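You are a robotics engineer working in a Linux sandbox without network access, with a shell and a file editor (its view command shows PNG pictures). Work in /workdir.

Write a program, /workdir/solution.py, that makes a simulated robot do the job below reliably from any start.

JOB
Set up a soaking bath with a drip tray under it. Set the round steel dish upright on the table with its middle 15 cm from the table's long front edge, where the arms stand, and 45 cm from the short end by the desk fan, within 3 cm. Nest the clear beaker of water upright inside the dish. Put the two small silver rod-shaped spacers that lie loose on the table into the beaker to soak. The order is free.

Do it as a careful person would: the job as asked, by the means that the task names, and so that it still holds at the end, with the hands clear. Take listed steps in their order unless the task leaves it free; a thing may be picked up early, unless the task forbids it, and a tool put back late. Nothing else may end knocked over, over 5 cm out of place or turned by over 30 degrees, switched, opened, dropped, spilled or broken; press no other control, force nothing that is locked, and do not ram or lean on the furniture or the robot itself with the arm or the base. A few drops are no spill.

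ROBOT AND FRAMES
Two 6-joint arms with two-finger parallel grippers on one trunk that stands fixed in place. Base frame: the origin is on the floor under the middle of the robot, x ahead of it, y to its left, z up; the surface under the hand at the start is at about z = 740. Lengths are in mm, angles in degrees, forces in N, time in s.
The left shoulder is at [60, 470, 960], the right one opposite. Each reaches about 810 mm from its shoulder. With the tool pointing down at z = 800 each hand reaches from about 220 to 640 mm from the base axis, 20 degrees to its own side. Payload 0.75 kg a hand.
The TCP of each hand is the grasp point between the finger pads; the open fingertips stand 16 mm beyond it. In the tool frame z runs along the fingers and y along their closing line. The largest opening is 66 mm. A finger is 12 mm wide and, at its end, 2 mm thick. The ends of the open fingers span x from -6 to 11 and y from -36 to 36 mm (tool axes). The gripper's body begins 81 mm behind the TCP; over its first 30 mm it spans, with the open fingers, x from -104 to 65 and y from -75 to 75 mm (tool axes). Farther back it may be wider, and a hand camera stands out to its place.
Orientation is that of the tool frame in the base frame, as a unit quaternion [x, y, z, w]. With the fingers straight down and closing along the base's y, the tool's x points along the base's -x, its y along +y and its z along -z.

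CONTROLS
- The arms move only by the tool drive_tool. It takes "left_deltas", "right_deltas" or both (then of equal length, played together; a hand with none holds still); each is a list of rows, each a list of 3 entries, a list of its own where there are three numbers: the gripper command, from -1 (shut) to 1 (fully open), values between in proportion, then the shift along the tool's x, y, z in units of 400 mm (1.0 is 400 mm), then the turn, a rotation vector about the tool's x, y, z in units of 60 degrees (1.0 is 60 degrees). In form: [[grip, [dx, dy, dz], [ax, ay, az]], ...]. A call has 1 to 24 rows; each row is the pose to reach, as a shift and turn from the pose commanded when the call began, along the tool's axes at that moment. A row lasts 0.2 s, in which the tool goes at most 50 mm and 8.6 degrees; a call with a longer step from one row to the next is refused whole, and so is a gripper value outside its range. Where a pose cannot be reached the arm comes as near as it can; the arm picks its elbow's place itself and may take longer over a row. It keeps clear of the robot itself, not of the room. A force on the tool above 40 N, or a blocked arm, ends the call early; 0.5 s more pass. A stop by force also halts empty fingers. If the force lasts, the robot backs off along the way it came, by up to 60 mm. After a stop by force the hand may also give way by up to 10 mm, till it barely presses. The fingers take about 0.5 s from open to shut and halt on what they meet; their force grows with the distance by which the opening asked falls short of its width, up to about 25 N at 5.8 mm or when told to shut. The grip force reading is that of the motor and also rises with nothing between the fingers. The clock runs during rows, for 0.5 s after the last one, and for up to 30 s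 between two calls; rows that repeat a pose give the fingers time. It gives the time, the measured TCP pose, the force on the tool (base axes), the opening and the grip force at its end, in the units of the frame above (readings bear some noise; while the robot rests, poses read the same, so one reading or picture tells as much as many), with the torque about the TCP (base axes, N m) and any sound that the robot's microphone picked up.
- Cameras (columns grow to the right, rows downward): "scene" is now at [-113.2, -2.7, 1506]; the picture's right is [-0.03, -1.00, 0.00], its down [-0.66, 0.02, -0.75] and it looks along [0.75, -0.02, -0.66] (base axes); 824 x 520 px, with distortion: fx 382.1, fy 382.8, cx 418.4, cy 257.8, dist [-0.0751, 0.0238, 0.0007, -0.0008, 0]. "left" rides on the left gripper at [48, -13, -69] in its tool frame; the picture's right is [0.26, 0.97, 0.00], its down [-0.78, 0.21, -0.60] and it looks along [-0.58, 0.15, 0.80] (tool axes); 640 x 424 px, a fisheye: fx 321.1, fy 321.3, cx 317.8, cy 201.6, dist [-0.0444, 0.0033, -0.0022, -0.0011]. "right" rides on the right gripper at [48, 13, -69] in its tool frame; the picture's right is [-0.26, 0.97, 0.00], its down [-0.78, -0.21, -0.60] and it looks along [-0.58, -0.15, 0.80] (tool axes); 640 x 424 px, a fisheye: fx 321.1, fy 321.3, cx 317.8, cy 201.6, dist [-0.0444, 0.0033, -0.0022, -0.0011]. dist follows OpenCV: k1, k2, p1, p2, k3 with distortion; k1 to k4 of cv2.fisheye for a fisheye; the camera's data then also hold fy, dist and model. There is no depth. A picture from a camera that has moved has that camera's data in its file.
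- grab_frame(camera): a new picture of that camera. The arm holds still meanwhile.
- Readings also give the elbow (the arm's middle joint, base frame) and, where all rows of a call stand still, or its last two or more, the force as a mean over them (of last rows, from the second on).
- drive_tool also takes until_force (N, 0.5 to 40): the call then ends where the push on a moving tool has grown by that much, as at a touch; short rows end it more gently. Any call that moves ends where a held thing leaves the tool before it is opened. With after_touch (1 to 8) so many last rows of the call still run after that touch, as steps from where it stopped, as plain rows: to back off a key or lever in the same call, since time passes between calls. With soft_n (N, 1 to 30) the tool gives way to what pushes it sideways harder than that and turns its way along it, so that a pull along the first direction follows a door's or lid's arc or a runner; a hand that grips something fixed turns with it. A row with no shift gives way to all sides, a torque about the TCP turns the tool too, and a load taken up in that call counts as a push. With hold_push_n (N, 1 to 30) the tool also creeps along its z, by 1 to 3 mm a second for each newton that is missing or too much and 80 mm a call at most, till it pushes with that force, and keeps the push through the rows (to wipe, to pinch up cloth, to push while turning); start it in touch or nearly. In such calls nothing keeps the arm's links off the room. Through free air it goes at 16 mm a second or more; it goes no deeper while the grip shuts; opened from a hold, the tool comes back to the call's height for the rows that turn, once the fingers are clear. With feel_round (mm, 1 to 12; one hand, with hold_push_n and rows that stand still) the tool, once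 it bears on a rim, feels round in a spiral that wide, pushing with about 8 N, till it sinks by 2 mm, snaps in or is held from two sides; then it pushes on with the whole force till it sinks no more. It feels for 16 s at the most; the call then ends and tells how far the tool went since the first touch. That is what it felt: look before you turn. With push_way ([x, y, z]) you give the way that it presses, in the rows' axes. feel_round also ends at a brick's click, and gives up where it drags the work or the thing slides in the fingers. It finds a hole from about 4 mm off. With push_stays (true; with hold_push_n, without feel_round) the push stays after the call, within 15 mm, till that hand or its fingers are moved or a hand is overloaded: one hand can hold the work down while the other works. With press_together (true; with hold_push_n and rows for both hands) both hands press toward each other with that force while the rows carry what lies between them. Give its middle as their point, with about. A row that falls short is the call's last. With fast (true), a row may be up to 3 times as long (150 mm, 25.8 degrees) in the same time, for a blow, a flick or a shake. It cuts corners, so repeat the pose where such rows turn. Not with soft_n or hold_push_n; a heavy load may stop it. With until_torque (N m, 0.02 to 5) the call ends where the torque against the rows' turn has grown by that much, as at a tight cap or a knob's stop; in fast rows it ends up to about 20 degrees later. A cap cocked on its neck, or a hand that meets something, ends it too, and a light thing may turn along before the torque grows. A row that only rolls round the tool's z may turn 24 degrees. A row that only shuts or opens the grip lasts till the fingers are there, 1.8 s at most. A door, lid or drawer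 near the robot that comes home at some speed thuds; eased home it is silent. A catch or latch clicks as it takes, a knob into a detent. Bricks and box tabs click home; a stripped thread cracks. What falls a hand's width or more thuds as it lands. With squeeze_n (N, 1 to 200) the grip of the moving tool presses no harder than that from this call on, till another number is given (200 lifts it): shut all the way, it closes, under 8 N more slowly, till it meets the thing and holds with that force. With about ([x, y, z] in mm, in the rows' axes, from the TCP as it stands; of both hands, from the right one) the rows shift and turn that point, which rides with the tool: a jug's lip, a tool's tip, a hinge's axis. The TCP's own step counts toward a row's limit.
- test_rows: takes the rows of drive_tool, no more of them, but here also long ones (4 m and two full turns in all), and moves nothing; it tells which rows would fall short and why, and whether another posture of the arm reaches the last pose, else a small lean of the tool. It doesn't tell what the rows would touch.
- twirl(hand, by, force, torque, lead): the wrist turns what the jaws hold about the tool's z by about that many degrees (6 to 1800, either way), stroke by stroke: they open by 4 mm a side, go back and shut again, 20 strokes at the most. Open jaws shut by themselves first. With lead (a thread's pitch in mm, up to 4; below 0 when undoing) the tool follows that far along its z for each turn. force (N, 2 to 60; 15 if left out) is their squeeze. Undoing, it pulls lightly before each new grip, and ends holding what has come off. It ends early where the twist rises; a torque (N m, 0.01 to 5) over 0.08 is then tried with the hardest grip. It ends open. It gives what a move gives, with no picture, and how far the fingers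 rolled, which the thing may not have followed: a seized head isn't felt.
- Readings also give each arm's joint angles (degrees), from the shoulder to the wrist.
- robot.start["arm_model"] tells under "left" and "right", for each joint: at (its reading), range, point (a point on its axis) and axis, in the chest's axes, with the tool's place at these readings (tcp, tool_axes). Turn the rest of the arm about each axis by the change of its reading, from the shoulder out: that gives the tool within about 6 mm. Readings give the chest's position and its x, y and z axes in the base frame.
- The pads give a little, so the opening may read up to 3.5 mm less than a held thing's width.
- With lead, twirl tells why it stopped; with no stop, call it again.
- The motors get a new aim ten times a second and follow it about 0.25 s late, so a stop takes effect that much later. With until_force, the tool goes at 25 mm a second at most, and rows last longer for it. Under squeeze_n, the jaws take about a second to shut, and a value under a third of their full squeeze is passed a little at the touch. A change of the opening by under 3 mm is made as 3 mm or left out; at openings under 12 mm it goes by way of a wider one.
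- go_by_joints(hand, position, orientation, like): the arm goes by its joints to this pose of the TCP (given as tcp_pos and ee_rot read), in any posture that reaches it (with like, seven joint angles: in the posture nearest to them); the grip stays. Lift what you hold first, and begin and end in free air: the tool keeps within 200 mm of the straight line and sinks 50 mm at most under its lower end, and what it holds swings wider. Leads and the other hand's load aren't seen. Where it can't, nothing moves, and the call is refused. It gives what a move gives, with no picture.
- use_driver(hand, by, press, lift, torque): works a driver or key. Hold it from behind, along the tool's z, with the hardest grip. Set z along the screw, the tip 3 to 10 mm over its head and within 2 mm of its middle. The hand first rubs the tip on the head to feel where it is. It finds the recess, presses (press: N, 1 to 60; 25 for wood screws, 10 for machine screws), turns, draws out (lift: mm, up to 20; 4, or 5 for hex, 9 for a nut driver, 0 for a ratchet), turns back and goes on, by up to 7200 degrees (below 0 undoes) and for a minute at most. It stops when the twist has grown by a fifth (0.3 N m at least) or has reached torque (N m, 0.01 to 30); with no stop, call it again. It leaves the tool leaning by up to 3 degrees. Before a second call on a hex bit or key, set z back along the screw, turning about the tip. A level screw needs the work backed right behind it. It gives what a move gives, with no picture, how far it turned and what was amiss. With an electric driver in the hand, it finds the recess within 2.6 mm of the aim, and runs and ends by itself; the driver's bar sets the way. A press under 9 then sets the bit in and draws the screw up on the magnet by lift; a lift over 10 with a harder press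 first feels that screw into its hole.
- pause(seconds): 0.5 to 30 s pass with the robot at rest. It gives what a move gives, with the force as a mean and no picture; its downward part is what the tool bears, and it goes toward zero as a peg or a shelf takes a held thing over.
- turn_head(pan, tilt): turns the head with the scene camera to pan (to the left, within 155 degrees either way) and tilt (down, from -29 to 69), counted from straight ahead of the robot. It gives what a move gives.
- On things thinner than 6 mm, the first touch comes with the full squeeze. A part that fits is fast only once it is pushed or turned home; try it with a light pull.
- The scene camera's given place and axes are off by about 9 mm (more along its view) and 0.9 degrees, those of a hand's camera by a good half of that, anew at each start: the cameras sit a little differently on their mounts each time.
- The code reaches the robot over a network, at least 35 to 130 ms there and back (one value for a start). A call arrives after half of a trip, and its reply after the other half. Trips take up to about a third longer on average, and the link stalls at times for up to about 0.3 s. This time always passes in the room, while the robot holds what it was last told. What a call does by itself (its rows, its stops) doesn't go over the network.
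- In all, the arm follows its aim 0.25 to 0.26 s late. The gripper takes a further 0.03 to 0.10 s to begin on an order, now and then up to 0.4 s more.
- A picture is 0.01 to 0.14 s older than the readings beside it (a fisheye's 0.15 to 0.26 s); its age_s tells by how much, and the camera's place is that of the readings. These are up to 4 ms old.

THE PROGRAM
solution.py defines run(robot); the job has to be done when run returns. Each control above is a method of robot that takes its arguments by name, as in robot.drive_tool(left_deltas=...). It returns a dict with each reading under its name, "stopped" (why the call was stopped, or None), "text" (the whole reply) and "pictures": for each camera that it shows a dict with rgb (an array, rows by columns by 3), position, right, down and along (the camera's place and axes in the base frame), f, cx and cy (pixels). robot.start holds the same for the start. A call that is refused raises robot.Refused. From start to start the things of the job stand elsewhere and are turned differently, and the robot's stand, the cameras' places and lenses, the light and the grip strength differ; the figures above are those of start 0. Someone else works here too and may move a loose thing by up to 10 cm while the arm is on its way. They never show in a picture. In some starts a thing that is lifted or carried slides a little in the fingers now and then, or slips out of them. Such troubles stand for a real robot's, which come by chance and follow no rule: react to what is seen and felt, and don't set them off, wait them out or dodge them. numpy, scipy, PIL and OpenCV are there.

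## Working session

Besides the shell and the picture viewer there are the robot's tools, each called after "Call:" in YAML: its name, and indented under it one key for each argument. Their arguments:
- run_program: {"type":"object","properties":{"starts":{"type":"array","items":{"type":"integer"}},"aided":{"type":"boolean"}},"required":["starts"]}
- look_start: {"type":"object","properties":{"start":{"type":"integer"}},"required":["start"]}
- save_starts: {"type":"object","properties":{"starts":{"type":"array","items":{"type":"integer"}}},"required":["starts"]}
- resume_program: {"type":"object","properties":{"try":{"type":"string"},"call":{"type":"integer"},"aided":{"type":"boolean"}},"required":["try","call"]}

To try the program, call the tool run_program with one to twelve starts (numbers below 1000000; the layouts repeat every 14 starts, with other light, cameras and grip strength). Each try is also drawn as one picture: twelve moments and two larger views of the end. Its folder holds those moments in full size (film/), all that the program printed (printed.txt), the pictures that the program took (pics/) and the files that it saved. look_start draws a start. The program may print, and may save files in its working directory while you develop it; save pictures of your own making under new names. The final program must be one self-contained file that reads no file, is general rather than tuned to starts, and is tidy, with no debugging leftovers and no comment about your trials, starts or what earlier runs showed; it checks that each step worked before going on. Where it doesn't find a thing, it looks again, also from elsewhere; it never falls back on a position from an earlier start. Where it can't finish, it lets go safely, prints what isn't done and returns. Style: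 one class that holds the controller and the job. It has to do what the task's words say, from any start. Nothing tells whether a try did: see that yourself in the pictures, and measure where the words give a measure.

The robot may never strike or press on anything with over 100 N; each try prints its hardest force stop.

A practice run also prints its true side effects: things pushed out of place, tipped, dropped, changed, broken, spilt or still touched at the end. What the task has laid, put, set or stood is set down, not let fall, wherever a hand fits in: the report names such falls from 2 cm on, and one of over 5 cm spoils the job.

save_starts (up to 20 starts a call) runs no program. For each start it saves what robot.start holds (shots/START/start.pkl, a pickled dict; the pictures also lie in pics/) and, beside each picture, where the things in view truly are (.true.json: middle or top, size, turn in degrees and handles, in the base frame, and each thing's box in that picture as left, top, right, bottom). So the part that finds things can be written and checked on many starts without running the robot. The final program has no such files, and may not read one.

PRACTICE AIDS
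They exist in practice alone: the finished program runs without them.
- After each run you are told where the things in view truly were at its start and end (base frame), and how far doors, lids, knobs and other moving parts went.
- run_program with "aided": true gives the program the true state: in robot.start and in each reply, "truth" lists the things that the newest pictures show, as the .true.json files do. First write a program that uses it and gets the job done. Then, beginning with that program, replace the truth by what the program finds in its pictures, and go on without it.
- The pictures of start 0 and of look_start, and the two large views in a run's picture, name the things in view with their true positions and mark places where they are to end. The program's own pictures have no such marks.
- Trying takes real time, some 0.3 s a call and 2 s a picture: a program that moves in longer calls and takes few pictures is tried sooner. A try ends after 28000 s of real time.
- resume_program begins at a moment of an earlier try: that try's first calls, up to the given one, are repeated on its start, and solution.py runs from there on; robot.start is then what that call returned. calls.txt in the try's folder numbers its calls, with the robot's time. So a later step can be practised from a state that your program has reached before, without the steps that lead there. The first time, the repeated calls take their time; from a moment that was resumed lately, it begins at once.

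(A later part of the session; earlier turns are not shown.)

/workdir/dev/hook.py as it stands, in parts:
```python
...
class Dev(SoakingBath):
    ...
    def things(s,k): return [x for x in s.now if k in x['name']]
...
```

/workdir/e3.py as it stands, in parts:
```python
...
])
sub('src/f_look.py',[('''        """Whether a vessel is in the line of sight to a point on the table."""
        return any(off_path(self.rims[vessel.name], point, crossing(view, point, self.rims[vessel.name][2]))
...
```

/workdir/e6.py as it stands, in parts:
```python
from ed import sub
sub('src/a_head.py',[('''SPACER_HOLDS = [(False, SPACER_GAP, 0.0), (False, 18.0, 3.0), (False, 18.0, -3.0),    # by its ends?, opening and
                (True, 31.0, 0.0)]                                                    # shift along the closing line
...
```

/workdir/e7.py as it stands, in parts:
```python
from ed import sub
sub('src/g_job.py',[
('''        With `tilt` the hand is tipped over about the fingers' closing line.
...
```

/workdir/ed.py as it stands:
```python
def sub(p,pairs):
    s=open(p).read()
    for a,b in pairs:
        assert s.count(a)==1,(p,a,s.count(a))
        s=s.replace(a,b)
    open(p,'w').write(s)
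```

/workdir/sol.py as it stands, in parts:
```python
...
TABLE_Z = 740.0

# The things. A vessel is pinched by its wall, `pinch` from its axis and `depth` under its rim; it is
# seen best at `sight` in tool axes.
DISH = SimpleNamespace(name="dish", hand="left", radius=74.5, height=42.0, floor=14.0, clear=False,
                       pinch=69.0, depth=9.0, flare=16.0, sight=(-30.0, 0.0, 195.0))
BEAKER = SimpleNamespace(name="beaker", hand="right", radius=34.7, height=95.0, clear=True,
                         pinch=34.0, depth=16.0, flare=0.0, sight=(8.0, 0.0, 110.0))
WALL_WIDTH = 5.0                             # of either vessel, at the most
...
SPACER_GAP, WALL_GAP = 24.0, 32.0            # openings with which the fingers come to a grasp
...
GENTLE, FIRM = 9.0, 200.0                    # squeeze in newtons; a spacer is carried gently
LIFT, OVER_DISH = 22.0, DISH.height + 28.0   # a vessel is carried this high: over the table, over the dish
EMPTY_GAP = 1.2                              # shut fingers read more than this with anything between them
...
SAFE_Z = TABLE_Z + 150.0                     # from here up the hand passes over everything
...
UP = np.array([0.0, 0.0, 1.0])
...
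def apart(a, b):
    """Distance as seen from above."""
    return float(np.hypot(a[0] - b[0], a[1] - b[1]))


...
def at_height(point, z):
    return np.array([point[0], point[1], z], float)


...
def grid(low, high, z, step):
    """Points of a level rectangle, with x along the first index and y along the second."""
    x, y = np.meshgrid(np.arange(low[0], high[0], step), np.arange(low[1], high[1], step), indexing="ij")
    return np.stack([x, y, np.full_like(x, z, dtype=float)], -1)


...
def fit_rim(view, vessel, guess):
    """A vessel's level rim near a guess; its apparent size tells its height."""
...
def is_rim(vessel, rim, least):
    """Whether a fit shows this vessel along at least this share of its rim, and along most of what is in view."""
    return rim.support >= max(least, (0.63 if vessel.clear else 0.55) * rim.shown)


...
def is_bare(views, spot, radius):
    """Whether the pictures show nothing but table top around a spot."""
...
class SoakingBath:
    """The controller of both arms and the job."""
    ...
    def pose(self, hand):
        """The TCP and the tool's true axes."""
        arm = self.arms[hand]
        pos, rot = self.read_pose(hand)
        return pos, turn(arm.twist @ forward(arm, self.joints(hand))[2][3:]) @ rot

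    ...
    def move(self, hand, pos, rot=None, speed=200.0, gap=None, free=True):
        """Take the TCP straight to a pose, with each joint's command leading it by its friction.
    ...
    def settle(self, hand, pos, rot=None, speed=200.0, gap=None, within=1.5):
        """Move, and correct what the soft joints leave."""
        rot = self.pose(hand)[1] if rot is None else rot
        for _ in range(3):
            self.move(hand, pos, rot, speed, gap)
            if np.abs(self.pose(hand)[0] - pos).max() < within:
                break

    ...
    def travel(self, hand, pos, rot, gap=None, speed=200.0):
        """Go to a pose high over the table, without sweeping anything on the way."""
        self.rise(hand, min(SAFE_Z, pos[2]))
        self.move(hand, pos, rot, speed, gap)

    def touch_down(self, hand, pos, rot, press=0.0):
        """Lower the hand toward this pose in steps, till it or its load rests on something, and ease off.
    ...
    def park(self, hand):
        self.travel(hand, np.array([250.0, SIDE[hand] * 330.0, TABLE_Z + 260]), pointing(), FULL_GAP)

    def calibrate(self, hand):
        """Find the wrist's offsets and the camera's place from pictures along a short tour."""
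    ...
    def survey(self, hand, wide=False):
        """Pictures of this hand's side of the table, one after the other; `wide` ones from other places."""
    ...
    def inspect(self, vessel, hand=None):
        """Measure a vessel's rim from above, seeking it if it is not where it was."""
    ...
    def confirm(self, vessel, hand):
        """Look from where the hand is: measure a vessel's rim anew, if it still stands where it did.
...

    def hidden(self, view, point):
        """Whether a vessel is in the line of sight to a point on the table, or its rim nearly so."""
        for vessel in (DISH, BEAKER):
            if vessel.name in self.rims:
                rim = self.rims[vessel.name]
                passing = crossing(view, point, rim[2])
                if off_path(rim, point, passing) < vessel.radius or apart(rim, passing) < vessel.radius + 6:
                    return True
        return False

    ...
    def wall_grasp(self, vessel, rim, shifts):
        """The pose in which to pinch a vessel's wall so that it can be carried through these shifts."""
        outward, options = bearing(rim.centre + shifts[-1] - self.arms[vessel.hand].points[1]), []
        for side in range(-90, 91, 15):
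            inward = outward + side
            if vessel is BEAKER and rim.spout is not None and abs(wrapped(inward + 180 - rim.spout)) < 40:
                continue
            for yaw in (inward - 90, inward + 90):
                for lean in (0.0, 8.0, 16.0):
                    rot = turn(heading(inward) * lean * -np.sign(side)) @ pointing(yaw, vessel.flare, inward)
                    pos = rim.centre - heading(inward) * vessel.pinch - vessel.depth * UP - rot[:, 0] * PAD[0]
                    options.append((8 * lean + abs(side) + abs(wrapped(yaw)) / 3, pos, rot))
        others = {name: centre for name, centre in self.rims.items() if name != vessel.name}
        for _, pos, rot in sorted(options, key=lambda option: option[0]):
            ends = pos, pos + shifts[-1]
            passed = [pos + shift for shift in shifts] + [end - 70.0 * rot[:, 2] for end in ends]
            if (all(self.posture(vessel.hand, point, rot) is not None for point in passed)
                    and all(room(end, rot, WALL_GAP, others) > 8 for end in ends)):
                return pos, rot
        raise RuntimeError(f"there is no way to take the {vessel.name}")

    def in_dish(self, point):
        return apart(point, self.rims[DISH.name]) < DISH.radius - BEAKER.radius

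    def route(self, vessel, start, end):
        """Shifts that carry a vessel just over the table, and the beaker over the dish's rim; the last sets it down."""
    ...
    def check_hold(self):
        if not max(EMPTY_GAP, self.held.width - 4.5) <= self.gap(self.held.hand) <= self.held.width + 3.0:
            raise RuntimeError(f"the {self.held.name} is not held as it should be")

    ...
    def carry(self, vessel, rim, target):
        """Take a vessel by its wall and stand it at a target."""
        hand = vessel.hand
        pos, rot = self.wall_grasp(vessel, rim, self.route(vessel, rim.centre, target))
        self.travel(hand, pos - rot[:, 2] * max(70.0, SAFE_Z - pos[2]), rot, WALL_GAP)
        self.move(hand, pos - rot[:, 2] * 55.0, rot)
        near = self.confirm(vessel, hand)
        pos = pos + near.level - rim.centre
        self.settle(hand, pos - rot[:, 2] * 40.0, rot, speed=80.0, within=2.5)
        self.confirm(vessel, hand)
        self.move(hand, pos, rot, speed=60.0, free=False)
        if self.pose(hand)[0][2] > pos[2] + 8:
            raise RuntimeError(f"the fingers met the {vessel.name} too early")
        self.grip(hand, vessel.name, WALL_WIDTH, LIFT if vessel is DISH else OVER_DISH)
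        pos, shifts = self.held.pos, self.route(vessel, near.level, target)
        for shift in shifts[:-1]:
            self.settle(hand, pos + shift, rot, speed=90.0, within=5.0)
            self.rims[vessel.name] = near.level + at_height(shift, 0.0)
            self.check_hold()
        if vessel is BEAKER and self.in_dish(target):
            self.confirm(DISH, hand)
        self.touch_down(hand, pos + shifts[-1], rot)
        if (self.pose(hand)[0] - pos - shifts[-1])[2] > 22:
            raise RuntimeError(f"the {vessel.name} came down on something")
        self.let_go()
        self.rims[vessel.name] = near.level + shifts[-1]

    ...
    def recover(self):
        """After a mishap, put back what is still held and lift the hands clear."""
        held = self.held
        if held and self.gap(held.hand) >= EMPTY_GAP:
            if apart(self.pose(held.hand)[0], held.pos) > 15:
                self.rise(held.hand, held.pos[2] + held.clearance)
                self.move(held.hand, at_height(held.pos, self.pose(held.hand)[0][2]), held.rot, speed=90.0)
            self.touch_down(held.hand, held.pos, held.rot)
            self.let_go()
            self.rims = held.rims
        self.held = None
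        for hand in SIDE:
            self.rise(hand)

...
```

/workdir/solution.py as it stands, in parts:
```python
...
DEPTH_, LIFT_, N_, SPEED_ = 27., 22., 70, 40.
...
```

Call:
run_program:
  starts: [117,149,105]
  aided: true

```text
start 117: the program ran to its end; ended at 2301 s after 1432 calls; force stops 0; side effects: none; picture: runs/043_start117/film.png
truly, at the start (base frame, mm): steel parts dish middle [449.0, 69.0, 761.0], turned 167.0 degrees; table front strip top [435.0, -170.0, 740.0], turned -90.0 degrees; lab beaker middle [508.0, -239.0, 787.0], turned 165.0 degrees; 20 mm steel spacer middle [424.0, -248.0, 743.0], turned -22.0 degrees
truly, at the end (base frame, mm): steel parts dish middle [449.0, 69.0, 761.0], turned 167.0 degrees; table front strip top [435.0, -170.0, 740.0], turned -90.0 degrees; lab beaker middle [511.0, -240.0, 787.0], turned 170.0 degrees; 20 mm steel spacer middle [424.0, -248.0, 743.0], turned -22.0 degrees; green rechargeable cell middle [583.0, -355.0, 747.0], turned -95.0 degrees; kitchen scale tare button middle [575.0, 245.0, 759.0], slid to -0.0 (shut 0.0, open 2.0); blue memory card middle [590.0, -440.0, 741.0], turned -98.0 degrees
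truly, parts that move: kitchen scale tare button slides from 0 (shut) to 2 (open) mm: -0 at the start, -0 to -0 on the way, -0 at the end; soldering heat dial turns from 0 (shut) to 200 (open) degrees: 0 at the start, 0 to 0 on the way, 0 at the end; soldering station switch slides from 0 (shut) to 14 (open) mm: 0 at the start, 0 to 0 on the way, 0 at the end; cell tester button slides from 0 (shut) to 2 (open) mm: -0 at the start, -0 to -0 on the way, -0 at the end; card writer button slides from 0 (shut) to 2 (open) mm: -0 at the start, -0 to -0 on the way, -0 at the end; cell charger lid turns from 0 (shut) to 110 (open) degrees: -0 at the start, -0 to -0 on the way, -0 at the end
carry 6 call 0 t 238 slid 14, now 6 up, tilt 1
carry 26 call 1 t 894 slid 8, now 13 up, tilt 2
carry 30 call 2 t 1026 slid 10, now 11 up, tilt 1
carry 37 call 1 t 1254 slid 18, now 4 up, tilt 4
carry 38 call 1 t 1282 slid 6, now 16 up, tilt 4
carry 40 call 1 t 1347 slid 16, now 4 up, tilt 1
carry 49 call 1 t 1635 slid 13, now 10 up, tilt 3
carry 50 call 0 t 1658 slid 16, now 4 up, tilt 1
tilt 1.4285714285714286 4.0 gap 2.5 4.6

start 149: the program ran to its end; ended at 2356 s after 1431 calls; force stops 0; side effects: none; picture: runs/043_start149/film.png
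truly, at the start (base frame, mm): steel parts dish middle [400.0, 150.0, 761.0], turned -90.0 degrees; table front strip top [385.0, -170.0, 740.0], turned -90.0 degrees; lab beaker middle [404.0, -186.0, 787.0], turned -138.0 degrees; 20 mm steel spacer middle [469.0, -310.0, 743.0], turned -160.0 degrees; 20 mm steel spacer middle [499.0, -123.0, 743.0], turned -128.0 degrees; cell tester button middle [556.0, -250.0, 763.0], slid to -0.0 (shut 0.0, open 2.0); green rechargeable cell middle [533.0, -355.0, 747.0], turned -95.0 degrees; orange cell tester middle [585.0, -250.0, 754.0], turned -90.0 degrees; kitchen scale tare button middle [525.0, 245.0, 759.0], slid to -0.0 (shut 0.0, open 2.0); blue rechargeable cell middle [575.0, -358.0, 747.0], turned -91.0 degrees; soldering iron middle [631.0, 50.0, 778.0], turned -90.0 degrees; sponge middle [580.0, 155.0, 756.0]; blue memory card middle [540.0, -440.0, 741.0], turned -98.0 degrees; orange rechargeable cell middle [609.0, -361.0, 747.0], turned -87.0 degrees; green practice board middle [560.0, -120.0, 744.0], turned -84.0 degrees; soldering iron cord middle [592.0, -13.0, 748.0]
truly, at the end (base frame, mm): steel parts dish middle [400.0, 150.0, 761.0], turned -90.0 degrees; table front strip top [385.0, -170.0, 740.0], turned -90.0 degrees; lab beaker middle [407.0, -181.0, 787.0], turned 161.0 degrees; 20 mm steel spacer middle [469.0, -310.0, 743.0], turned -160.0 degrees; 20 mm steel spacer middle [499.0, -123.0, 743.0], turned -128.0 degrees; kitchen scale tare button middle [525.0, 245.0, 759.0], slid to -0.0 (shut 0.0, open 2.0); green rechargeable cell middle [533.0, -355.0, 747.0], turned -95.0 degrees; cell tester button middle [556.0, -250.0, 763.0], slid to -0.0 (shut 0.0, open 2.0); blue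 memory card middle [540.0, -440.0, 741.0], turned -98.0 degrees; blue rechargeable cell middle [575.0, -358.0, 747.0], turned -91.0 degrees; orange cell tester middle [585.0, -250.0, 754.0], turned -90.0 degrees; kitchen scale middle [611.0, 300.0, 749.0], turned -90.0 degrees; orange rechargeable cell middle [609.0, -361.0, 747.0], turned -87.0 degrees; sponge middle [580.0, 155.0, 756.0]
truly, parts that move: cell tester button slides from 0 (shut) to 2 (open) mm: -0 at the start, -0 to -0 on the way, -0 at the end; kitchen scale tare button slides from 0 (shut) to 2 (open) mm: -0 at the start, -0 to -0 on the way, -0 at the end; soldering heat dial turns from 0 (shut) to 200 (open) degrees: 0 at the start, 0 to 0 on the way, 0 at the end; soldering station switch slides from 0 (shut) to 14 (open) mm: 0 at the start, 0 to 0 on the way, 0 at the end; card writer button slides from 0 (shut) to 2 (open) mm: -0 at the start, -0 to -0 on the way, -0 at the end
carry 10 call 0 t 374 slid 13, now 9 up, tilt 1
carry 19 call 1 t 678 slid 12, now 9 up, tilt 2
carry 20 call 1 t 708 slid 9, now 14 up, tilt 3
carry 30 call 1 t 1040 slid 8, now 16 up, tilt 4
carry 31 call 1 t 1070 slid 12, now 10 up, tilt 2
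carry 37 call 0 t 1268 slid 4, now 19 up, tilt 3
carry 37 call 1 t 1272 slid 8, now 11 up, tilt 3
carry 54 call 0 t 1835 slid 6, now 15 up, tilt 2
carry 62 call 1 t 2106 slid 13, now 8 up, tilt 1
tilt 2.0142857142857142 4.0 gap 2.5 4.6

start 105: the program ran to its end; ended at 2236 s after 1439 calls; force stops 0; side effects: none; picture: runs/043_start105/film.png
truly, at the start (base frame, mm): steel parts dish middle [400.0, 150.0, 761.0], turned -90.0 degrees; table front strip top [385.0, -170.0, 740.0], turned -90.0 degrees; lab beaker middle [306.0, -216.0, 787.0], turned 5.0 degrees; 20 mm steel spacer middle [394.0, -122.0, 743.0], turned -19.0 degrees; 20 mm steel spacer middle [489.0, -200.0, 743.0], turned 14.0 degrees; kitchen scale tare button middle [525.0, 245.0, 759.0], slid to -0.0 (shut 0.0, open 2.0); cell tester button middle [556.0, -250.0, 763.0], slid to -0.0 (shut 0.0, open 2.0); soldering iron middle [631.0, 50.0, 778.0], turned -90.0 degrees; sponge middle [580.0, 155.0, 756.0]; green rechargeable cell middle [533.0, -355.0, 747.0], turned -95.0 degrees; orange cell tester middle [585.0, -250.0, 754.0], turned -90.0 degrees; soldering iron cord middle [592.0, -13.0, 748.0]; blue rechargeable cell middle [575.0, -358.0, 747.0], turned -91.0 degrees; soldering iron rest middle [618.0, 50.0, 761.0], turned -90.0 degrees; green practice board middle [560.0, -120.0, 744.0], turned -84.0 degrees; blue memory card middle [540.0, -440.0, 741.0], turned -98.0 degrees
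truly, at the end (base frame, mm): steel parts dish middle [400.0, 150.0, 761.0], turned -90.0 degrees; table front strip top [385.0, -170.0, 740.0], turned -90.0 degrees; lab beaker middle [311.0, -217.0, 787.0], turned 13.0 degrees; 20 mm steel spacer middle [394.0, -122.0, 743.0], turned -19.0 degrees; kitchen scale tare button middle [525.0, 245.0, 759.0], slid to -0.0 (shut 0.0, open 2.0); green rechargeable cell middle [533.0, -355.0, 747.0], turned -95.0 degrees; cell tester button middle [556.0, -250.0, 763.0], slid to -0.0 (shut 0.0, open 2.0); blue memory card middle [540.0, -440.0, 741.0], turned -98.0 degrees; blue rechargeable cell middle [575.0, -358.0, 747.0], turned -91.0 degrees; orange cell tester middle [585.0, -250.0, 754.0], turned -90.0 degrees; orange rechargeable cell middle [609.0, -361.0, 747.0], turned -87.0 degrees; kitchen scale middle [611.0, 300.0, 749.0], turned -90.0 degrees
truly, parts that move: kitchen scale tare button slides from 0 (shut) to 2 (open) mm: -0 at the start, -0 to -0 on the way, -0 at the end; cell tester button slides from 0 (shut) to 2 (open) mm: -0 at the start, -0 to -0 on the way, -0 at the end; card writer button slides from 0 (shut) to 2 (open) mm: -0 at the start, -0 to -0 on the way, -0 at the end; soldering heat dial turns from 0 (shut) to 200 (open) degrees: 0 at the start, 0 to 0 on the way, 0 at the end; soldering station switch slides from 0 (shut) to 14 (open) mm: 0 at the start, 0 to 0 on the way, 0 at the end
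carry 5 call 1 t 204 slid 11, now 16 up, tilt 3
carry 10 call 1 t 361 slid 4, now 16 up, tilt 2
carry 11 call 0 t 386 slid 12, now 9 up, tilt 1
carry 14 call 1 t 483 slid 7, now 15 up, tilt 1
carry 18 call 1 t 610 slid 4, now 18 up, tilt 1
carry 20 call 1 t 674 slid 12, now 10 up, tilt 4
carry 26 call 1 t 862 slid 6, now 16 up, tilt 1
carry 27 call 0 t 887 slid 11, now 10 up, tilt 2
carry 28 call 0 t 916 slid 6, now 17 up, tilt 2
carry 42 call 0 t 1359 slid 6, now 16 up, tilt 4
carry 52 call 1 t 1685 slid 6, now 16 up, tilt 1
carry 60 call 1 t 1942 slid 5, now 17 up, tilt 2
carry 66 call 0 t 2128 slid 7, now 18 up, tilt 1
carry 67 call 1 t 2162 slid 6, now 20 up, tilt 4
carry 68 call 1 t 2192 slid 6, now 17 up, tilt 1
carry 69 call 1 t 2222 slid 6, now 19 up, tilt 6
tilt 2.7857142857142856 6.0 gap 2.4 3.7
```

```bash
cd /workdir && cp -r src src_026 && python3 - <<'EOF'
from ed import sub
import inspect; print(inspect.getsource(sub))
sub('src/a_head.py','''# The things. A vessel is pinched by its wall, `pinch` from its axis and `depth` under its rim; it is
# seen best at `sight` in tool axes.''','''# The things. A vessel is pinched by its wall, `pinch` from its axis and `depth` under its rim, and
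# carried at `speed` in mm/s; it is seen best at `sight` in tool axes.''')
sub('src/a_head.py','pinch=69.0, depth=9.0, flare=16.0, sight','pinch=69.0, depth=9.0, flare=16.0, speed=90.0, sight')
sub('src/a_head.py','pinch=34.0, depth=16.0, flare=0.0, sight','pinch=34.0, depth=27.0, flare=0.0, speed=40.0, sight')
sub('src/a_head.py','DISH.height + 28.0','DISH.height + 30.0')
sub('src/g_job.py','[end - 70.0 * rot[:, 2] for end in ends]','[end - (vessel.depth + 55.0) * rot[:, 2] for end in ends]')
sub('src/g_job.py','''        self.travel(hand, pos - rot[:, 2] * max(70.0, SAFE_Z - pos[2]), rot, WALL_GAP)
        self.move(hand, pos - rot[:, 2] * 55.0, rot)
''','''        self.travel(hand, pos - rot[:, 2] * max(vessel.depth + 55.0, SAFE_Z - pos[2]), rot, WALL_GAP)
        self.move(hand, pos - rot[:, 2] * (vessel.depth + 44.0), rot)
''')
sub('src/g_job.py','self.settle(hand, pos - rot[:, 2] * 40.0, rot, speed=80.0, within=2.5)','self.settle(hand, pos - rot[:, 2] * (vessel.depth + 29.0), rot, speed=80.0, within=2.5)')
sub('src/g_job.py','''        pos, shifts = self.held.pos, self.route(vessel, near.level, target)
        for shift in shifts[:-1]:
            self.settle(hand, pos + shift, rot, speed=90.0, within=5.0)
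            self.rims[vessel.name] = near.level + at_height(shift, 0.0)
            self.check_hold()
        if vessel is BEAKER and self.in_dish(target):
            self.confirm(DISH, hand)
        self.touch_down(hand, pos + shifts[-1], rot)
        if (self.pose(hand)[0] - pos - shifts[-1])[2] > 22:
''','''        pos, shifts = self.held.pos, self.route(vessel, near.level, target)
        for shift in shifts[:-1]:
            self.settle(hand, self.held.pos + shift, rot, speed=vessel.speed, within=5.0)
            self.rims[vessel.name] = near.level + at_height(shift, 0.0)
            self.check_hold()
            if vessel is BEAKER:
                self.held.pos = pos + self.slide(near.centre + self.pose(hand)[0] - pos) * UP
        if vessel is BEAKER and self.in_dish(target):
            self.confirm(DISH, hand)
        self.touch_down(hand, self.held.pos + shifts[-1], rot)
        if (self.pose(hand)[0] - self.held.pos - shifts[-1])[2] > 22:
''')
sub('src/g_job.py','self.move(held.hand, at_height(held.pos, self.pose(held.hand)[0][2]), held.rot, speed=90.0)','self.move(held.hand, at_height(held.pos, self.pose(held.hand)[0][2]), held.rot, speed=BEAKER.speed)')
sub('src/f_look.py','''    def hidden(self''','''    def slide(self, taken):
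        """How far the held beaker has slid down in the fingers, with its rim at `taken` if it had not."""
        view = self.look(BEAKER.hand)
        rim = max((fit_rim(view, BEAKER, taken - drop * UP) for drop in (0.0, 8.0, 16.0, 24.0, 32.0)),
                  key=lambda fit: fit.support)
        return max(0.0, taken[2] - rim.centre[2]) if is_rim(BEAKER, rim, 0.2) else 0.0

    def hidden(self''')
EOF
./mk.sh; cat > dev/probe7.py <<'EOF'
np.set_printoptions(precision=1,suppress=True,linewidth=200)
import pickle
def run(robot):
    job = SoakingBath(robot)
    T = lambda r,k: [t for t in r["truth"] if k in t["name"]]
    strip = T(robot.start,"strip")[0]["top"]
    job.corner = np.array([strip[0]-135, strip[1]+590, TABLE_Z]); job.goal = np.array([strip[0]+15, strip[1]+140, TABLE_Z])
    job.rims[DISH.name] = at_height(T(robot.start,"dish")[0]["centre"], 782)
    home = at_height(T(robot.start,"beaker")[0]["centre"], 835); job.rims[BEAKER.name] = home
    job.park("left"); job.calibrate("right")
    job.overview = list(job.survey("right"))
    job.arms["right"].table_z = job.inspect(BEAKER).centre[2]-BEAKER.height
    grip, slide, look = job.grip, job.slide, job.look; st={}; log=[]
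    off=lambda: job.reading["right_tcp_pos"][2]-T(job.reading,"beaker")[0]["centre"][2]
    def g(*a): grip(*a); st["d"]=off()
    def l(h): st["v"]=look(h); return st["v"]
    def s(taken):
        o=slide(taken); v=st["v"]
        log.append(dict(true=off()-st["d"],got=o,taken=taken,view={k:(x.astype(np.uint8) if k in("grey","clear") else x) for k,x in vars(v).items() if k!="rgb"})); return o
    job.grip, job.slide, job.look = g, s, l
    spots = grid((job.corner[0] + 70, -450), (job.corner[0] + 200, -130), 835., 25.0).reshape(-1, 3)
    spots = [s for s in spots if is_bare(job.overview, s, 50.0) and apart(s, job.rims[DISH.name])>150]
    other = min(spots, key=lambda s: abs(apart(s, home)-100))
    for k in range(N_):
        try:
            job.recover()
            rim = job.inspect(BEAKER)
            job.carry(BEAKER, rim, other if apart(rim.centre,home)<apart(rim.centre,other) else home)
        except RuntimeError as e: print("mishap", e)
    job.recover(); job.park("right")
    print(*["%.0f:%.0f"%(d["true"],d["got"]) for d in log]); pickle.dump(log,open("slide.pkl","wb"))
EOF
(cat sol.py; echo "N_=14"; cat dev/probe7.py) > solution.py
```

```text
def sub(p,pairs):
    s=open(p).read()
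    for a,b in pairs:
        assert s.count(a)==1,(p,a,s.count(a))
        s=s.replace(a,b)
    open(p,'w').write(s)
Traceback (most recent call last):
  File "<stdin>", line 3, in <module>
TypeError: sub() takes 2 positional arguments but 3 were given
```

Call:
run_program:
  starts: [149,105,118,153]
  aided: true

```text
start 149: the program crashed; ended at 28 s after 23 calls; force stops 0; side effects: none; picture: runs/044_start149/film.png
truly, at the start (base frame, mm): steel parts dish middle [400.0, 150.0, 761.0], turned -90.0 degrees; table front strip top [385.0, -170.0, 740.0], turned -90.0 degrees; lab beaker middle [404.0, -186.0, 787.0], turned -138.0 degrees; 20 mm steel spacer middle [469.0, -310.0, 743.0], turned -160.0 degrees; 20 mm steel spacer middle [499.0, -123.0, 743.0], turned -128.0 degrees; cell tester button middle [556.0, -250.0, 763.0], slid to -0.0 (shut 0.0, open 2.0); green rechargeable cell middle [533.0, -355.0, 747.0], turned -95.0 degrees; orange cell tester middle [585.0, -250.0, 754.0], turned -90.0 degrees; kitchen scale tare button middle [525.0, 245.0, 759.0], slid to -0.0 (shut 0.0, open 2.0); blue rechargeable cell middle [575.0, -358.0, 747.0], turned -91.0 degrees; soldering iron middle [631.0, 50.0, 778.0], turned -90.0 degrees; sponge middle [580.0, 155.0, 756.0]; blue memory card middle [540.0, -440.0, 741.0], turned -98.0 degrees; orange rechargeable cell middle [609.0, -361.0, 747.0], turned -87.0 degrees; green practice board middle [560.0, -120.0, 744.0], turned -84.0 degrees; soldering iron cord middle [592.0, -13.0, 748.0]
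truly, at the end (base frame, mm): steel parts dish middle [400.0, 150.0, 761.0], turned -90.0 degrees; table front strip top [385.0, -170.0, 740.0], turned -90.0 degrees; lab beaker middle [404.0, -186.0, 787.0], turned -138.0 degrees; 20 mm steel spacer middle [469.0, -310.0, 743.0], turned -160.0 degrees; 20 mm steel spacer middle [499.0, -123.0, 743.0], turned -128.0 degrees; cell tester button middle [556.0, -250.0, 763.0], slid to -0.0 (shut 0.0, open 2.0); green practice board middle [560.0, -120.0, 744.0], turned -84.0 degrees; orange cell tester middle [585.0, -250.0, 754.0], turned -90.0 degrees; green rechargeable cell middle [533.0, -355.0, 747.0], turned -95.0 degrees; soldering iron cord middle [592.0, -13.0, 748.0]; blue rechargeable cell middle [575.0, -358.0, 747.0], turned -91.0 degrees; orange rechargeable cell middle [609.0, -361.0, 747.0], turned -87.0 degrees; soldering iron middle [631.0, 50.0, 778.0], turned -90.0 degrees; blue memory card middle [540.0, -440.0, 741.0], turned -98.0 degrees; purple rechargeable cell middle [651.0, -364.0, 747.0], turned -83.0 degrees; soldering iron rest middle [618.0, 50.0, 761.0], turned -90.0 degrees
truly, parts that move: cell tester button slides from 0 (shut) to 2 (open) mm: -0 at the start, -0 to -0 on the way, -0 at the end; kitchen scale tare button slides from 0 (shut) to 2 (open) mm: -0 at the start, -0 to -0 on the way, -0 at the end; soldering heat dial turns from 0 (shut) to 200 (open) degrees: 0 at the start, 0 to 0 on the way, 0 at the end; soldering station switch slides from 0 (shut) to 14 (open) mm: 0 at the start, 0 to 0 on the way, 0 at the end; card writer button slides from 0 (shut) to 2 (open) mm: -0 at the start, -0 to -0 on the way, -0 at the end
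Traceback (most recent call last):
  File "solution.py", line 1188, in run
    grip, slide, look = job.grip, job.slide, job.look; st={}; log=[]
                                  ^^^^^^^^^
AttributeError: 'SoakingBath' object has no attribute 'slide'

start 105: the program crashed; ended at 27 s after 23 calls; force stops 0; side effects: none; picture: runs/044_start105/film.png
truly, at the start (base frame, mm): steel parts dish middle [400.0, 150.0, 761.0], turned -90.0 degrees; table front strip top [385.0, -170.0, 740.0], turned -90.0 degrees; lab beaker middle [306.0, -216.0, 787.0], turned 5.0 degrees; 20 mm steel spacer middle [394.0, -122.0, 743.0], turned -19.0 degrees; 20 mm steel spacer middle [489.0, -200.0, 743.0], turned 14.0 degrees; kitchen scale tare button middle [525.0, 245.0, 759.0], slid to -0.0 (shut 0.0, open 2.0); cell tester button middle [556.0, -250.0, 763.0], slid to -0.0 (shut 0.0, open 2.0); soldering iron middle [631.0, 50.0, 778.0], turned -90.0 degrees; sponge middle [580.0, 155.0, 756.0]; green rechargeable cell middle [533.0, -355.0, 747.0], turned -95.0 degrees; orange cell tester middle [585.0, -250.0, 754.0], turned -90.0 degrees; soldering iron cord middle [592.0, -13.0, 748.0]; blue rechargeable cell middle [575.0, -358.0, 747.0], turned -91.0 degrees; soldering iron rest middle [618.0, 50.0, 761.0], turned -90.0 degrees; green practice board middle [560.0, -120.0, 744.0], turned -84.0 degrees; blue memory card middle [540.0, -440.0, 741.0], turned -98.0 degrees
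truly, at the end (base frame, mm): steel parts dish middle [400.0, 150.0, 761.0], turned -90.0 degrees; table front strip top [385.0, -170.0, 740.0], turned -90.0 degrees; lab beaker middle [306.0, -216.0, 787.0], turned 5.0 degrees; 20 mm steel spacer middle [394.0, -122.0, 743.0], turned -19.0 degrees; 20 mm steel spacer middle [489.0, -200.0, 743.0], turned 14.0 degrees; cell tester button middle [556.0, -250.0, 763.0], slid to -0.0 (shut 0.0, open 2.0); green rechargeable cell middle [533.0, -355.0, 747.0], turned -95.0 degrees; green practice board middle [560.0, -120.0, 744.0], turned -84.0 degrees; orange cell tester middle [585.0, -250.0, 754.0], turned -90.0 degrees; blue rechargeable cell middle [575.0, -358.0, 747.0], turned -91.0 degrees; blue memory card middle [540.0, -440.0, 741.0], turned -98.0 degrees; kitchen scale tare button middle [525.0, 245.0, 759.0], slid to -0.0 (shut 0.0, open 2.0); orange rechargeable cell middle [609.0, -361.0, 747.0], turned -87.0 degrees; soldering iron cord middle [592.0, -13.0, 748.0]; black memory card middle [600.0, -440.0, 741.0], turned -84.0 degrees; purple rechargeable cell middle [651.0, -364.0, 747.0], turned -83.0 degrees
truly, parts that move: kitchen scale tare button slides from 0 (shut) to 2 (open) mm: -0 at the start, -0 to -0 on the way, -0 at the end; cell tester button slides from 0 (shut) to 2 (open) mm: -0 at the start, -0 to -0 on the way, -0 at the end; card writer button slides from 0 (shut) to 2 (open) mm: -0 at the start, -0 to -0 on the way, -0 at the end; soldering heat dial turns from 0 (shut) to 200 (open) degrees: 0 at the start, 0 to 0 on the way, 0 at the end; soldering station switch slides from 0 (shut) to 14 (open) mm: 0 at the start, 0 to 0 on the way, 0 at the end
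Traceback (most recent call last):
  File "solution.py", line 1188, in run
    grip, slide, look = job.grip, job.slide, job.look; st={}; log=[]
                                  ^^^^^^^^^
AttributeError: 'SoakingBath' object has no attribute 'slide'

start 118: the program crashed; ended at 26 s after 23 calls; force stops 0; side effects: none; picture: runs/044_start118/film.png
truly, at the start (base frame, mm): steel parts dish middle [381.0, 143.0, 761.0], turned -80.0 degrees; table front strip top [385.0, -170.0, 740.0], turned -90.0 degrees; lab beaker middle [293.0, -244.0, 787.0], turned 91.0 degrees; 20 mm steel spacer middle [362.0, -144.0, 743.0], turned -120.0 degrees; 20 mm steel spacer middle [486.0, -214.0, 743.0], turned 161.0 degrees; soldering iron middle [631.0, 50.0, 778.0], turned -90.0 degrees; kitchen scale tare button middle [525.0, 245.0, 759.0], slid to -0.0 (shut 0.0, open 2.0); sponge middle [580.0, 155.0, 756.0]; soldering iron cord middle [592.0, -13.0, 748.0]; soldering iron rest middle [618.0, 50.0, 761.0], turned -90.0 degrees; green practice board middle [560.0, -120.0, 744.0], turned -84.0 degrees; cell tester button middle [556.0, -250.0, 763.0], slid to -0.0 (shut 0.0, open 2.0); kitchen scale middle [611.0, 300.0, 749.0], turned -90.0 degrees
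truly, at the end (base frame, mm): steel parts dish middle [381.0, 143.0, 761.0], turned -80.0 degrees; table front strip top [385.0, -170.0, 740.0], turned -90.0 degrees; lab beaker middle [293.0, -244.0, 787.0], turned 91.0 degrees; 20 mm steel spacer middle [362.0, -144.0, 743.0], turned -120.0 degrees; 20 mm steel spacer middle [486.0, -214.0, 743.0], turned 161.0 degrees; cell tester button middle [556.0, -250.0, 763.0], slid to -0.0 (shut 0.0, open 2.0); green rechargeable cell middle [533.0, -355.0, 747.0], turned -95.0 degrees; orange cell tester middle [585.0, -250.0, 754.0], turned -90.0 degrees; green practice board middle [560.0, -120.0, 744.0], turned -84.0 degrees; blue rechargeable cell middle [575.0, -358.0, 747.0], turned -91.0 degrees; blue memory card middle [540.0, -440.0, 741.0], turned -98.0 degrees; kitchen scale tare button middle [525.0, 245.0, 759.0], slid to -0.0 (shut 0.0, open 2.0); orange rechargeable cell middle [609.0, -361.0, 747.0], turned -87.0 degrees; black memory card middle [600.0, -440.0, 741.0], turned -84.0 degrees; soldering iron cord middle [592.0, -13.0, 748.0]; purple rechargeable cell middle [651.0, -364.0, 747.0], turned -83.0 degrees
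truly, parts that move: kitchen scale tare button slides from 0 (shut) to 2 (open) mm: -0 at the start, -0 to -0 on the way, -0 at the end; cell tester button slides from 0 (shut) to 2 (open) mm: -0 at the start, -0 to -0 on the way, -0 at the end; soldering heat dial turns from 0 (shut) to 200 (open) degrees: 0 at the start, 0 to 0 on the way, 0 at the end; soldering station switch slides from 0 (shut) to 14 (open) mm: 0 at the start, 0 to 0 on the way, 0 at the end; card writer button slides from 0 (shut) to 2 (open) mm: -0 at the start, -0 to -0 on the way, -0 at the end
Traceback (most recent call last):
  File "solution.py", line 1188, in run
    grip, slide, look = job.grip, job.slide, job.look; st={}; log=[]
                                  ^^^^^^^^^
AttributeError: 'SoakingBath' object has no attribute 'slide'

start 153: the program crashed; ended at 26 s after 23 calls; force stops 0; side effects: none; picture: runs/044_start153/film.png
truly, at the start (base frame, mm): steel parts dish middle [338.0, 89.0, 761.0], turned 83.0 degrees; table front strip top [335.0, -170.0, 740.0], turned -90.0 degrees; lab beaker middle [286.0, -257.0, 787.0], turned 0.0 degrees; 20 mm steel spacer middle [432.0, -224.0, 743.0], turned 88.0 degrees; 20 mm steel spacer middle [455.0, -86.0, 743.0], turned -146.0 degrees; soldering iron middle [581.0, 50.0, 778.0], turned -90.0 degrees; sponge middle [530.0, 155.0, 756.0]; soldering iron cord middle [542.0, -13.0, 748.0]; kitchen scale tare button middle [475.0, 245.0, 759.0], slid to -0.0 (shut 0.0, open 2.0); soldering iron rest middle [568.0, 50.0, 761.0], turned -90.0 degrees; green practice board middle [510.0, -120.0, 744.0], turned -84.0 degrees; cell tester button middle [506.0, -250.0, 763.0], slid to -0.0 (shut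 0.0, open 2.0); green rechargeable cell middle [483.0, -355.0, 747.0], turned -95.0 degrees; orange cell tester middle [535.0, -250.0, 754.0], turned -90.0 degrees; blue rechargeable cell middle [525.0, -358.0, 747.0], turned -91.0 degrees; kitchen scale middle [561.0, 300.0, 749.0], turned -90.0 degrees
truly, at the end (base frame, mm): steel parts dish middle [338.0, 89.0, 761.0], turned 83.0 degrees; table front strip top [335.0, -170.0, 740.0], turned -90.0 degrees; lab beaker middle [286.0, -257.0, 787.0], turned 0.0 degrees; 20 mm steel spacer middle [432.0, -224.0, 743.0], turned 88.0 degrees; 20 mm steel spacer middle [455.0, -86.0, 743.0], turned -146.0 degrees; cell tester button middle [506.0, -250.0, 763.0], slid to -0.0 (shut 0.0, open 2.0); green rechargeable cell middle [483.0, -355.0, 747.0], turned -95.0 degrees; orange cell tester middle [535.0, -250.0, 754.0], turned -90.0 degrees; blue rechargeable cell middle [525.0, -358.0, 747.0], turned -91.0 degrees; green practice board middle [510.0, -120.0, 744.0], turned -84.0 degrees; blue memory card middle [490.0, -440.0, 741.0], turned -98.0 degrees; kitchen scale tare button middle [475.0, 245.0, 759.0], slid to -0.0 (shut 0.0, open 2.0); orange rechargeable cell middle [559.0, -361.0, 747.0], turned -87.0 degrees; black memory card middle [550.0, -440.0, 741.0], turned -84.0 degrees; purple rechargeable cell middle [601.0, -364.0, 747.0], turned -83.0 degrees; soldering iron cord middle [542.0, -13.0, 748.0]
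truly, parts that move: kitchen scale tare button slides from 0 (shut) to 2 (open) mm: -0 at the start, -0 to -0 on the way, -0 at the end; cell tester button slides from 0 (shut) to 2 (open) mm: -0 at the start, -0 to -0 on the way, -0 at the end; desk fan vanes turns from 0 (shut) to 180 (open) degrees: 0 at the start, 0 to 0 on the way, 0 at the end; soldering heat dial turns from 0 (shut) to 200 (open) degrees: 0 at the start, 0 to 0 on the way, 0 at the end; card writer button slides from 0 (shut) to 2 (open) mm: -0 at the start, -0 to -0 on the way, -0 at the end; soldering station switch slides from 0 (shut) to 14 (open) mm: 0 at the start, 0 to 0 on the way, 0 at the end
Traceback (most recent call last):
  File "solution.py", line 1188, in run
    grip, slide, look = job.grip, job.slide, job.look; st={}; log=[]
                                  ^^^^^^^^^
AttributeError: 'SoakingBath' object has no attribute 'slide'
```

```bash
cd /workdir && python3 - <<'EOF'
from ed import sub as S
sub=lambda p,a,b: S(p,[(a,b)])
sub('src/a_head.py','''# The things. A vessel is pinched by its wall, `pinch` from its axis and `depth` under its rim; it is
# seen best at `sight` in tool axes.''','''# The things. A vessel is pinched by its wall, `pinch` from its axis and `depth` under its rim, and
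# carried at `speed` in mm/s; it is seen best at `sight` in tool axes.''')
sub('src/a_head.py','pinch=69.0, depth=9.0, flare=16.0, sight','pinch=69.0, depth=9.0, flare=16.0, speed=90.0, sight')
sub('src/a_head.py','pinch=34.0, depth=16.0, flare=0.0, sight','pinch=34.0, depth=27.0, flare=0.0, speed=40.0, sight')
sub('src/a_head.py','DISH.height + 28.0','DISH.height + 30.0')
sub('src/g_job.py','[end - 70.0 * rot[:, 2] for end in ends]','[end - (vessel.depth + 55.0) * rot[:, 2] for end in ends]')
sub('src/g_job.py','''        self.travel(hand, pos - rot[:, 2] * max(70.0, SAFE_Z - pos[2]), rot, WALL_GAP)
        self.move(hand, pos - rot[:, 2] * 55.0, rot)
''','''        self.travel(hand, pos - rot[:, 2] * max(vessel.depth + 55.0, SAFE_Z - pos[2]), rot, WALL_GAP)
        self.move(hand, pos - rot[:, 2] * (vessel.depth + 44.0), rot)
''')
sub('src/g_job.py','self.settle(hand, pos - rot[:, 2] * 40.0, rot, speed=80.0, within=2.5)','self.settle(hand, pos - rot[:, 2] * (vessel.depth + 29.0), rot, speed=80.0, within=2.5)')
sub('src/g_job.py','''        pos, shifts = self.held.pos, self.route(vessel, near.level, target)
        for shift in shifts[:-1]:
            self.settle(hand, pos + shift, rot, speed=90.0, within=5.0)
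            self.rims[vessel.name] = near.level + at_height(shift, 0.0)
            self.check_hold()
        if vessel is BEAKER and self.in_dish(target):
            self.confirm(DISH, hand)
        self.touch_down(hand, pos + shifts[-1], rot)
        if (self.pose(hand)[0] - pos - shifts[-1])[2] > 22:
''','''        pos, shifts = self.held.pos, self.route(vessel, near.level, target)
        for shift in shifts[:-1]:
            self.settle(hand, self.held.pos + shift, rot, speed=vessel.speed, within=5.0)
            self.rims[vessel.name] = near.level + at_height(shift, 0.0)
            self.check_hold()
            if vessel is BEAKER:
                self.held.pos = pos + self.slide(near.centre + self.pose(hand)[0] - pos) * UP
        if vessel is BEAKER and self.in_dish(target):
            self.confirm(DISH, hand)
        self.touch_down(hand, self.held.pos + shifts[-1], rot)
        if (self.pose(hand)[0] - self.held.pos - shifts[-1])[2] > 22:
''')
sub('src/g_job.py','self.move(held.hand, at_height(held.pos, self.pose(held.hand)[0][2]), held.rot, speed=90.0)','self.move(held.hand, at_height(held.pos, self.pose(held.hand)[0][2]), held.rot, speed=BEAKER.speed)')
sub('src/f_look.py','''    def hidden(self''','''    def slide(self, taken):
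        """How far the held beaker has slid down in the fingers, with its rim at `taken` if it had not."""
        view = self.look(BEAKER.hand)
        rim = max((fit_rim(view, BEAKER, taken - drop * UP) for drop in (0.0, 8.0, 16.0, 24.0, 32.0)),
                  key=lambda fit: fit.support)
        return max(0.0, taken[2] - rim.centre[2]) if is_rim(BEAKER, rim, 0.2) else 0.0

    def hidden(self''')
EOF
./mk.sh; grep -c "def slide" sol.py; (cat sol.py; echo "N_=14"; cat dev/probe7.py) > solution.py; python3 -m pyflakes solution.py 2>&1 | head
```

```text
1
python3.13: No module named pyflakes
```

Call:
run_program:
  starts: [149,105,153]
  aided: true

```text
start 149: the program ran to its end; ended at 505 s after 329 calls; force stops 0; side effects: none; picture: runs/045_start149/film.png
truly, at the start (base frame, mm): steel parts dish middle [400.0, 150.0, 761.0], turned -90.0 degrees; table front strip top [385.0, -170.0, 740.0], turned -90.0 degrees; lab beaker middle [404.0, -186.0, 787.0], turned -138.0 degrees; 20 mm steel spacer middle [469.0, -310.0, 743.0], turned -160.0 degrees; 20 mm steel spacer middle [499.0, -123.0, 743.0], turned -128.0 degrees; cell tester button middle [556.0, -250.0, 763.0], slid to -0.0 (shut 0.0, open 2.0); green rechargeable cell middle [533.0, -355.0, 747.0], turned -95.0 degrees; orange cell tester middle [585.0, -250.0, 754.0], turned -90.0 degrees; kitchen scale tare button middle [525.0, 245.0, 759.0], slid to -0.0 (shut 0.0, open 2.0); blue rechargeable cell middle [575.0, -358.0, 747.0], turned -91.0 degrees; soldering iron middle [631.0, 50.0, 778.0], turned -90.0 degrees; sponge middle [580.0, 155.0, 756.0]; blue memory card middle [540.0, -440.0, 741.0], turned -98.0 degrees; orange rechargeable cell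 middle [609.0, -361.0, 747.0], turned -87.0 degrees; green practice board middle [560.0, -120.0, 744.0], turned -84.0 degrees; soldering iron cord middle [592.0, -13.0, 748.0]
truly, at the end (base frame, mm): steel parts dish middle [400.0, 150.0, 761.0], turned -90.0 degrees; table front strip top [385.0, -170.0, 740.0], turned -90.0 degrees; lab beaker middle [405.0, -181.0, 787.0], turned -142.0 degrees; 20 mm steel spacer middle [469.0, -310.0, 743.0], turned -160.0 degrees; 20 mm steel spacer middle [499.0, -123.0, 743.0], turned -128.0 degrees; kitchen scale tare button middle [525.0, 245.0, 759.0], slid to -0.0 (shut 0.0, open 2.0); green rechargeable cell middle [533.0, -355.0, 747.0], turned -95.0 degrees; cell tester button middle [556.0, -250.0, 763.0], slid to -0.0 (shut 0.0, open 2.0); blue memory card middle [540.0, -440.0, 741.0], turned -98.0 degrees; blue rechargeable cell middle [575.0, -358.0, 747.0], turned -91.0 degrees; orange cell tester middle [585.0, -250.0, 754.0], turned -90.0 degrees; kitchen scale middle [611.0, 300.0, 749.0], turned -90.0 degrees; orange rechargeable cell middle [609.0, -361.0, 747.0], turned -87.0 degrees; sponge middle [580.0, 155.0, 756.0]
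truly, parts that move: cell tester button slides from 0 (shut) to 2 (open) mm: -0 at the start, -0 to -0 on the way, -0 at the end; kitchen scale tare button slides from 0 (shut) to 2 (open) mm: -0 at the start, -0 to -0 on the way, -0 at the end; soldering heat dial turns from 0 (shut) to 200 (open) degrees: 0 at the start, 0 to 0 on the way, 0 at the end; soldering station switch slides from 0 (shut) to 14 (open) mm: 0 at the start, 0 to 0 on the way, 0 at the end; card writer button slides from 0 (shut) to 2 (open) mm: -0 at the start, -0 to -0 on the way, -0 at the end
-0:0 -1:0 16:8 30:26 0:0 -1:0 -0:0 1:0 0:0 -0:0 0:0 1:0 0:0 15:8 1:0 1:0 -1:0 -1:0 0:0 1:0 -1:12 28:20 0:0 0:0 -1:0 -1:0 -0:0 0:0

start 105: the program ran to its end; ended at 489 s after 336 calls; force stops 0; side effects: none; picture: runs/045_start105/film.png
truly, at the start (base frame, mm): steel parts dish middle [400.0, 150.0, 761.0], turned -90.0 degrees; table front strip top [385.0, -170.0, 740.0], turned -90.0 degrees; lab beaker middle [306.0, -216.0, 787.0], turned 5.0 degrees; 20 mm steel spacer middle [394.0, -122.0, 743.0], turned -19.0 degrees; 20 mm steel spacer middle [489.0, -200.0, 743.0], turned 14.0 degrees; kitchen scale tare button middle [525.0, 245.0, 759.0], slid to -0.0 (shut 0.0, open 2.0); cell tester button middle [556.0, -250.0, 763.0], slid to -0.0 (shut 0.0, open 2.0); soldering iron middle [631.0, 50.0, 778.0], turned -90.0 degrees; sponge middle [580.0, 155.0, 756.0]; green rechargeable cell middle [533.0, -355.0, 747.0], turned -95.0 degrees; orange cell tester middle [585.0, -250.0, 754.0], turned -90.0 degrees; soldering iron cord middle [592.0, -13.0, 748.0]; blue rechargeable cell middle [575.0, -358.0, 747.0], turned -91.0 degrees; soldering iron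 rest middle [618.0, 50.0, 761.0], turned -90.0 degrees; green practice board middle [560.0, -120.0, 744.0], turned -84.0 degrees; blue memory card middle [540.0, -440.0, 741.0], turned -98.0 degrees
truly, at the end (base frame, mm): steel parts dish middle [400.0, 150.0, 761.0], turned -90.0 degrees; table front strip top [385.0, -170.0, 740.0], turned -90.0 degrees; lab beaker middle [310.0, -217.0, 787.0], turned 13.0 degrees; 20 mm steel spacer middle [394.0, -122.0, 743.0], turned -19.0 degrees; kitchen scale tare button middle [525.0, 245.0, 759.0], slid to -0.0 (shut 0.0, open 2.0); green rechargeable cell middle [533.0, -355.0, 747.0], turned -95.0 degrees; cell tester button middle [556.0, -250.0, 763.0], slid to -0.0 (shut 0.0, open 2.0); blue memory card middle [540.0, -440.0, 741.0], turned -98.0 degrees; blue rechargeable cell middle [575.0, -358.0, 747.0], turned -91.0 degrees; orange cell tester middle [585.0, -250.0, 754.0], turned -90.0 degrees; orange rechargeable cell middle [609.0, -361.0, 747.0], turned -87.0 degrees; kitchen scale middle [611.0, 300.0, 749.0], turned -90.0 degrees
truly, parts that move: kitchen scale tare button slides from 0 (shut) to 2 (open) mm: -0 at the start, -0 to -0 on the way, -0 at the end; cell tester button slides from 0 (shut) to 2 (open) mm: -0 at the start, -0 to -0 on the way, -0 at the end; card writer button slides from 0 (shut) to 2 (open) mm: -0 at the start, -0 to -0 on the way, -0 at the end; soldering heat dial turns from 0 (shut) to 200 (open) degrees: 0 at the start, 0 to 0 on the way, 0 at the end; soldering station switch slides from 0 (shut) to 14 (open) mm: 0 at the start, 0 to 0 on the way, 0 at the end
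-0:0 -0:0 -0:0 16:11 -0:0 -1:0 0:0 0:0 -0:0 2:0 -1:0 -1:0 -0:0 0:0 0:0 0:0 0:0 -0:0 0:0 -0:0 0:0 1:0 0:0 0:0 0:0 0:0 -1:0 -1:0

start 153: the program ran to its end; ended at 476 s after 333 calls; force stops 0; side effects: none; picture: runs/045_start153/film.png
truly, at the start (base frame, mm): steel parts dish middle [338.0, 89.0, 761.0], turned 83.0 degrees; table front strip top [335.0, -170.0, 740.0], turned -90.0 degrees; lab beaker middle [286.0, -257.0, 787.0], turned 0.0 degrees; 20 mm steel spacer middle [432.0, -224.0, 743.0], turned 88.0 degrees; 20 mm steel spacer middle [455.0, -86.0, 743.0], turned -146.0 degrees; soldering iron middle [581.0, 50.0, 778.0], turned -90.0 degrees; sponge middle [530.0, 155.0, 756.0]; soldering iron cord middle [542.0, -13.0, 748.0]; kitchen scale tare button middle [475.0, 245.0, 759.0], slid to -0.0 (shut 0.0, open 2.0); soldering iron rest middle [568.0, 50.0, 761.0], turned -90.0 degrees; green practice board middle [510.0, -120.0, 744.0], turned -84.0 degrees; cell tester button middle [506.0, -250.0, 763.0], slid to -0.0 (shut 0.0, open 2.0); green rechargeable cell middle [483.0, -355.0, 747.0], turned -95.0 degrees; orange cell tester middle [535.0, -250.0, 754.0], turned -90.0 degrees; blue rechargeable cell middle [525.0, -358.0, 747.0], turned -91.0 degrees; kitchen scale middle [561.0, 300.0, 749.0], turned -90.0 degrees
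truly, at the end (base frame, mm): steel parts dish middle [338.0, 89.0, 761.0], turned 83.0 degrees; table front strip top [335.0, -170.0, 740.0], turned -90.0 degrees; lab beaker middle [285.0, -253.0, 787.0], turned -3.0 degrees; 20 mm steel spacer middle [432.0, -224.0, 743.0], turned 88.0 degrees; 20 mm steel spacer middle [455.0, -86.0, 743.0], turned -146.0 degrees; kitchen scale tare button middle [475.0, 245.0, 759.0], slid to -0.0 (shut 0.0, open 2.0); green rechargeable cell middle [483.0, -355.0, 747.0], turned -95.0 degrees; cell tester button middle [506.0, -250.0, 763.0], slid to -0.0 (shut 0.0, open 2.0); blue memory card middle [490.0, -440.0, 741.0], turned -98.0 degrees; blue rechargeable cell middle [525.0, -358.0, 747.0], turned -91.0 degrees; orange cell tester middle [535.0, -250.0, 754.0], turned -90.0 degrees; orange rechargeable cell middle [559.0, -361.0, 747.0], turned -87.0 degrees; kitchen scale middle [561.0, 300.0, 749.0], turned -90.0 degrees; black memory card middle [550.0, -440.0, 741.0], turned -84.0 degrees; sponge middle [530.0, 155.0, 756.0]; green practice board middle [510.0, -120.0, 744.0], turned -84.0 degrees
truly, parts that move: kitchen scale tare button slides from 0 (shut) to 2 (open) mm: -0 at the start, -0 to -0 on the way, -0 at the end; cell tester button slides from 0 (shut) to 2 (open) mm: -0 at the start, -0 to -0 on the way, -0 at the end; desk fan vanes turns from 0 (shut) to 180 (open) degrees: 0 at the start, 0 to 0 on the way, 0 at the end; soldering heat dial turns from 0 (shut) to 200 (open) degrees: 0 at the start, 0 to 0 on the way, 0 at the end; card writer button slides from 0 (shut) to 2 (open) mm: -0 at the start, -0 to -0 on the way, -0 at the end; soldering station switch slides from 0 (shut) to 14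 (open) mm: 0 at the start, 0 to 0 on the way, 0 at the end; battery pack switch slides from 0 (shut) to 14 (open) mm: 0 at the start, 0 to 0 on the way, 0 at the end
-1:0 0:0 15:9 29:25 -0:0 -1:0 0:0 -0:0 0:0 -0:0 0:0 1:0 0:0 0:0 1:0 0:0 0:0 1:0 -0:0 -1:0 -0:0 -0:0 -0:0 0:0 0:0 1:0 -0:0 -0:0
```

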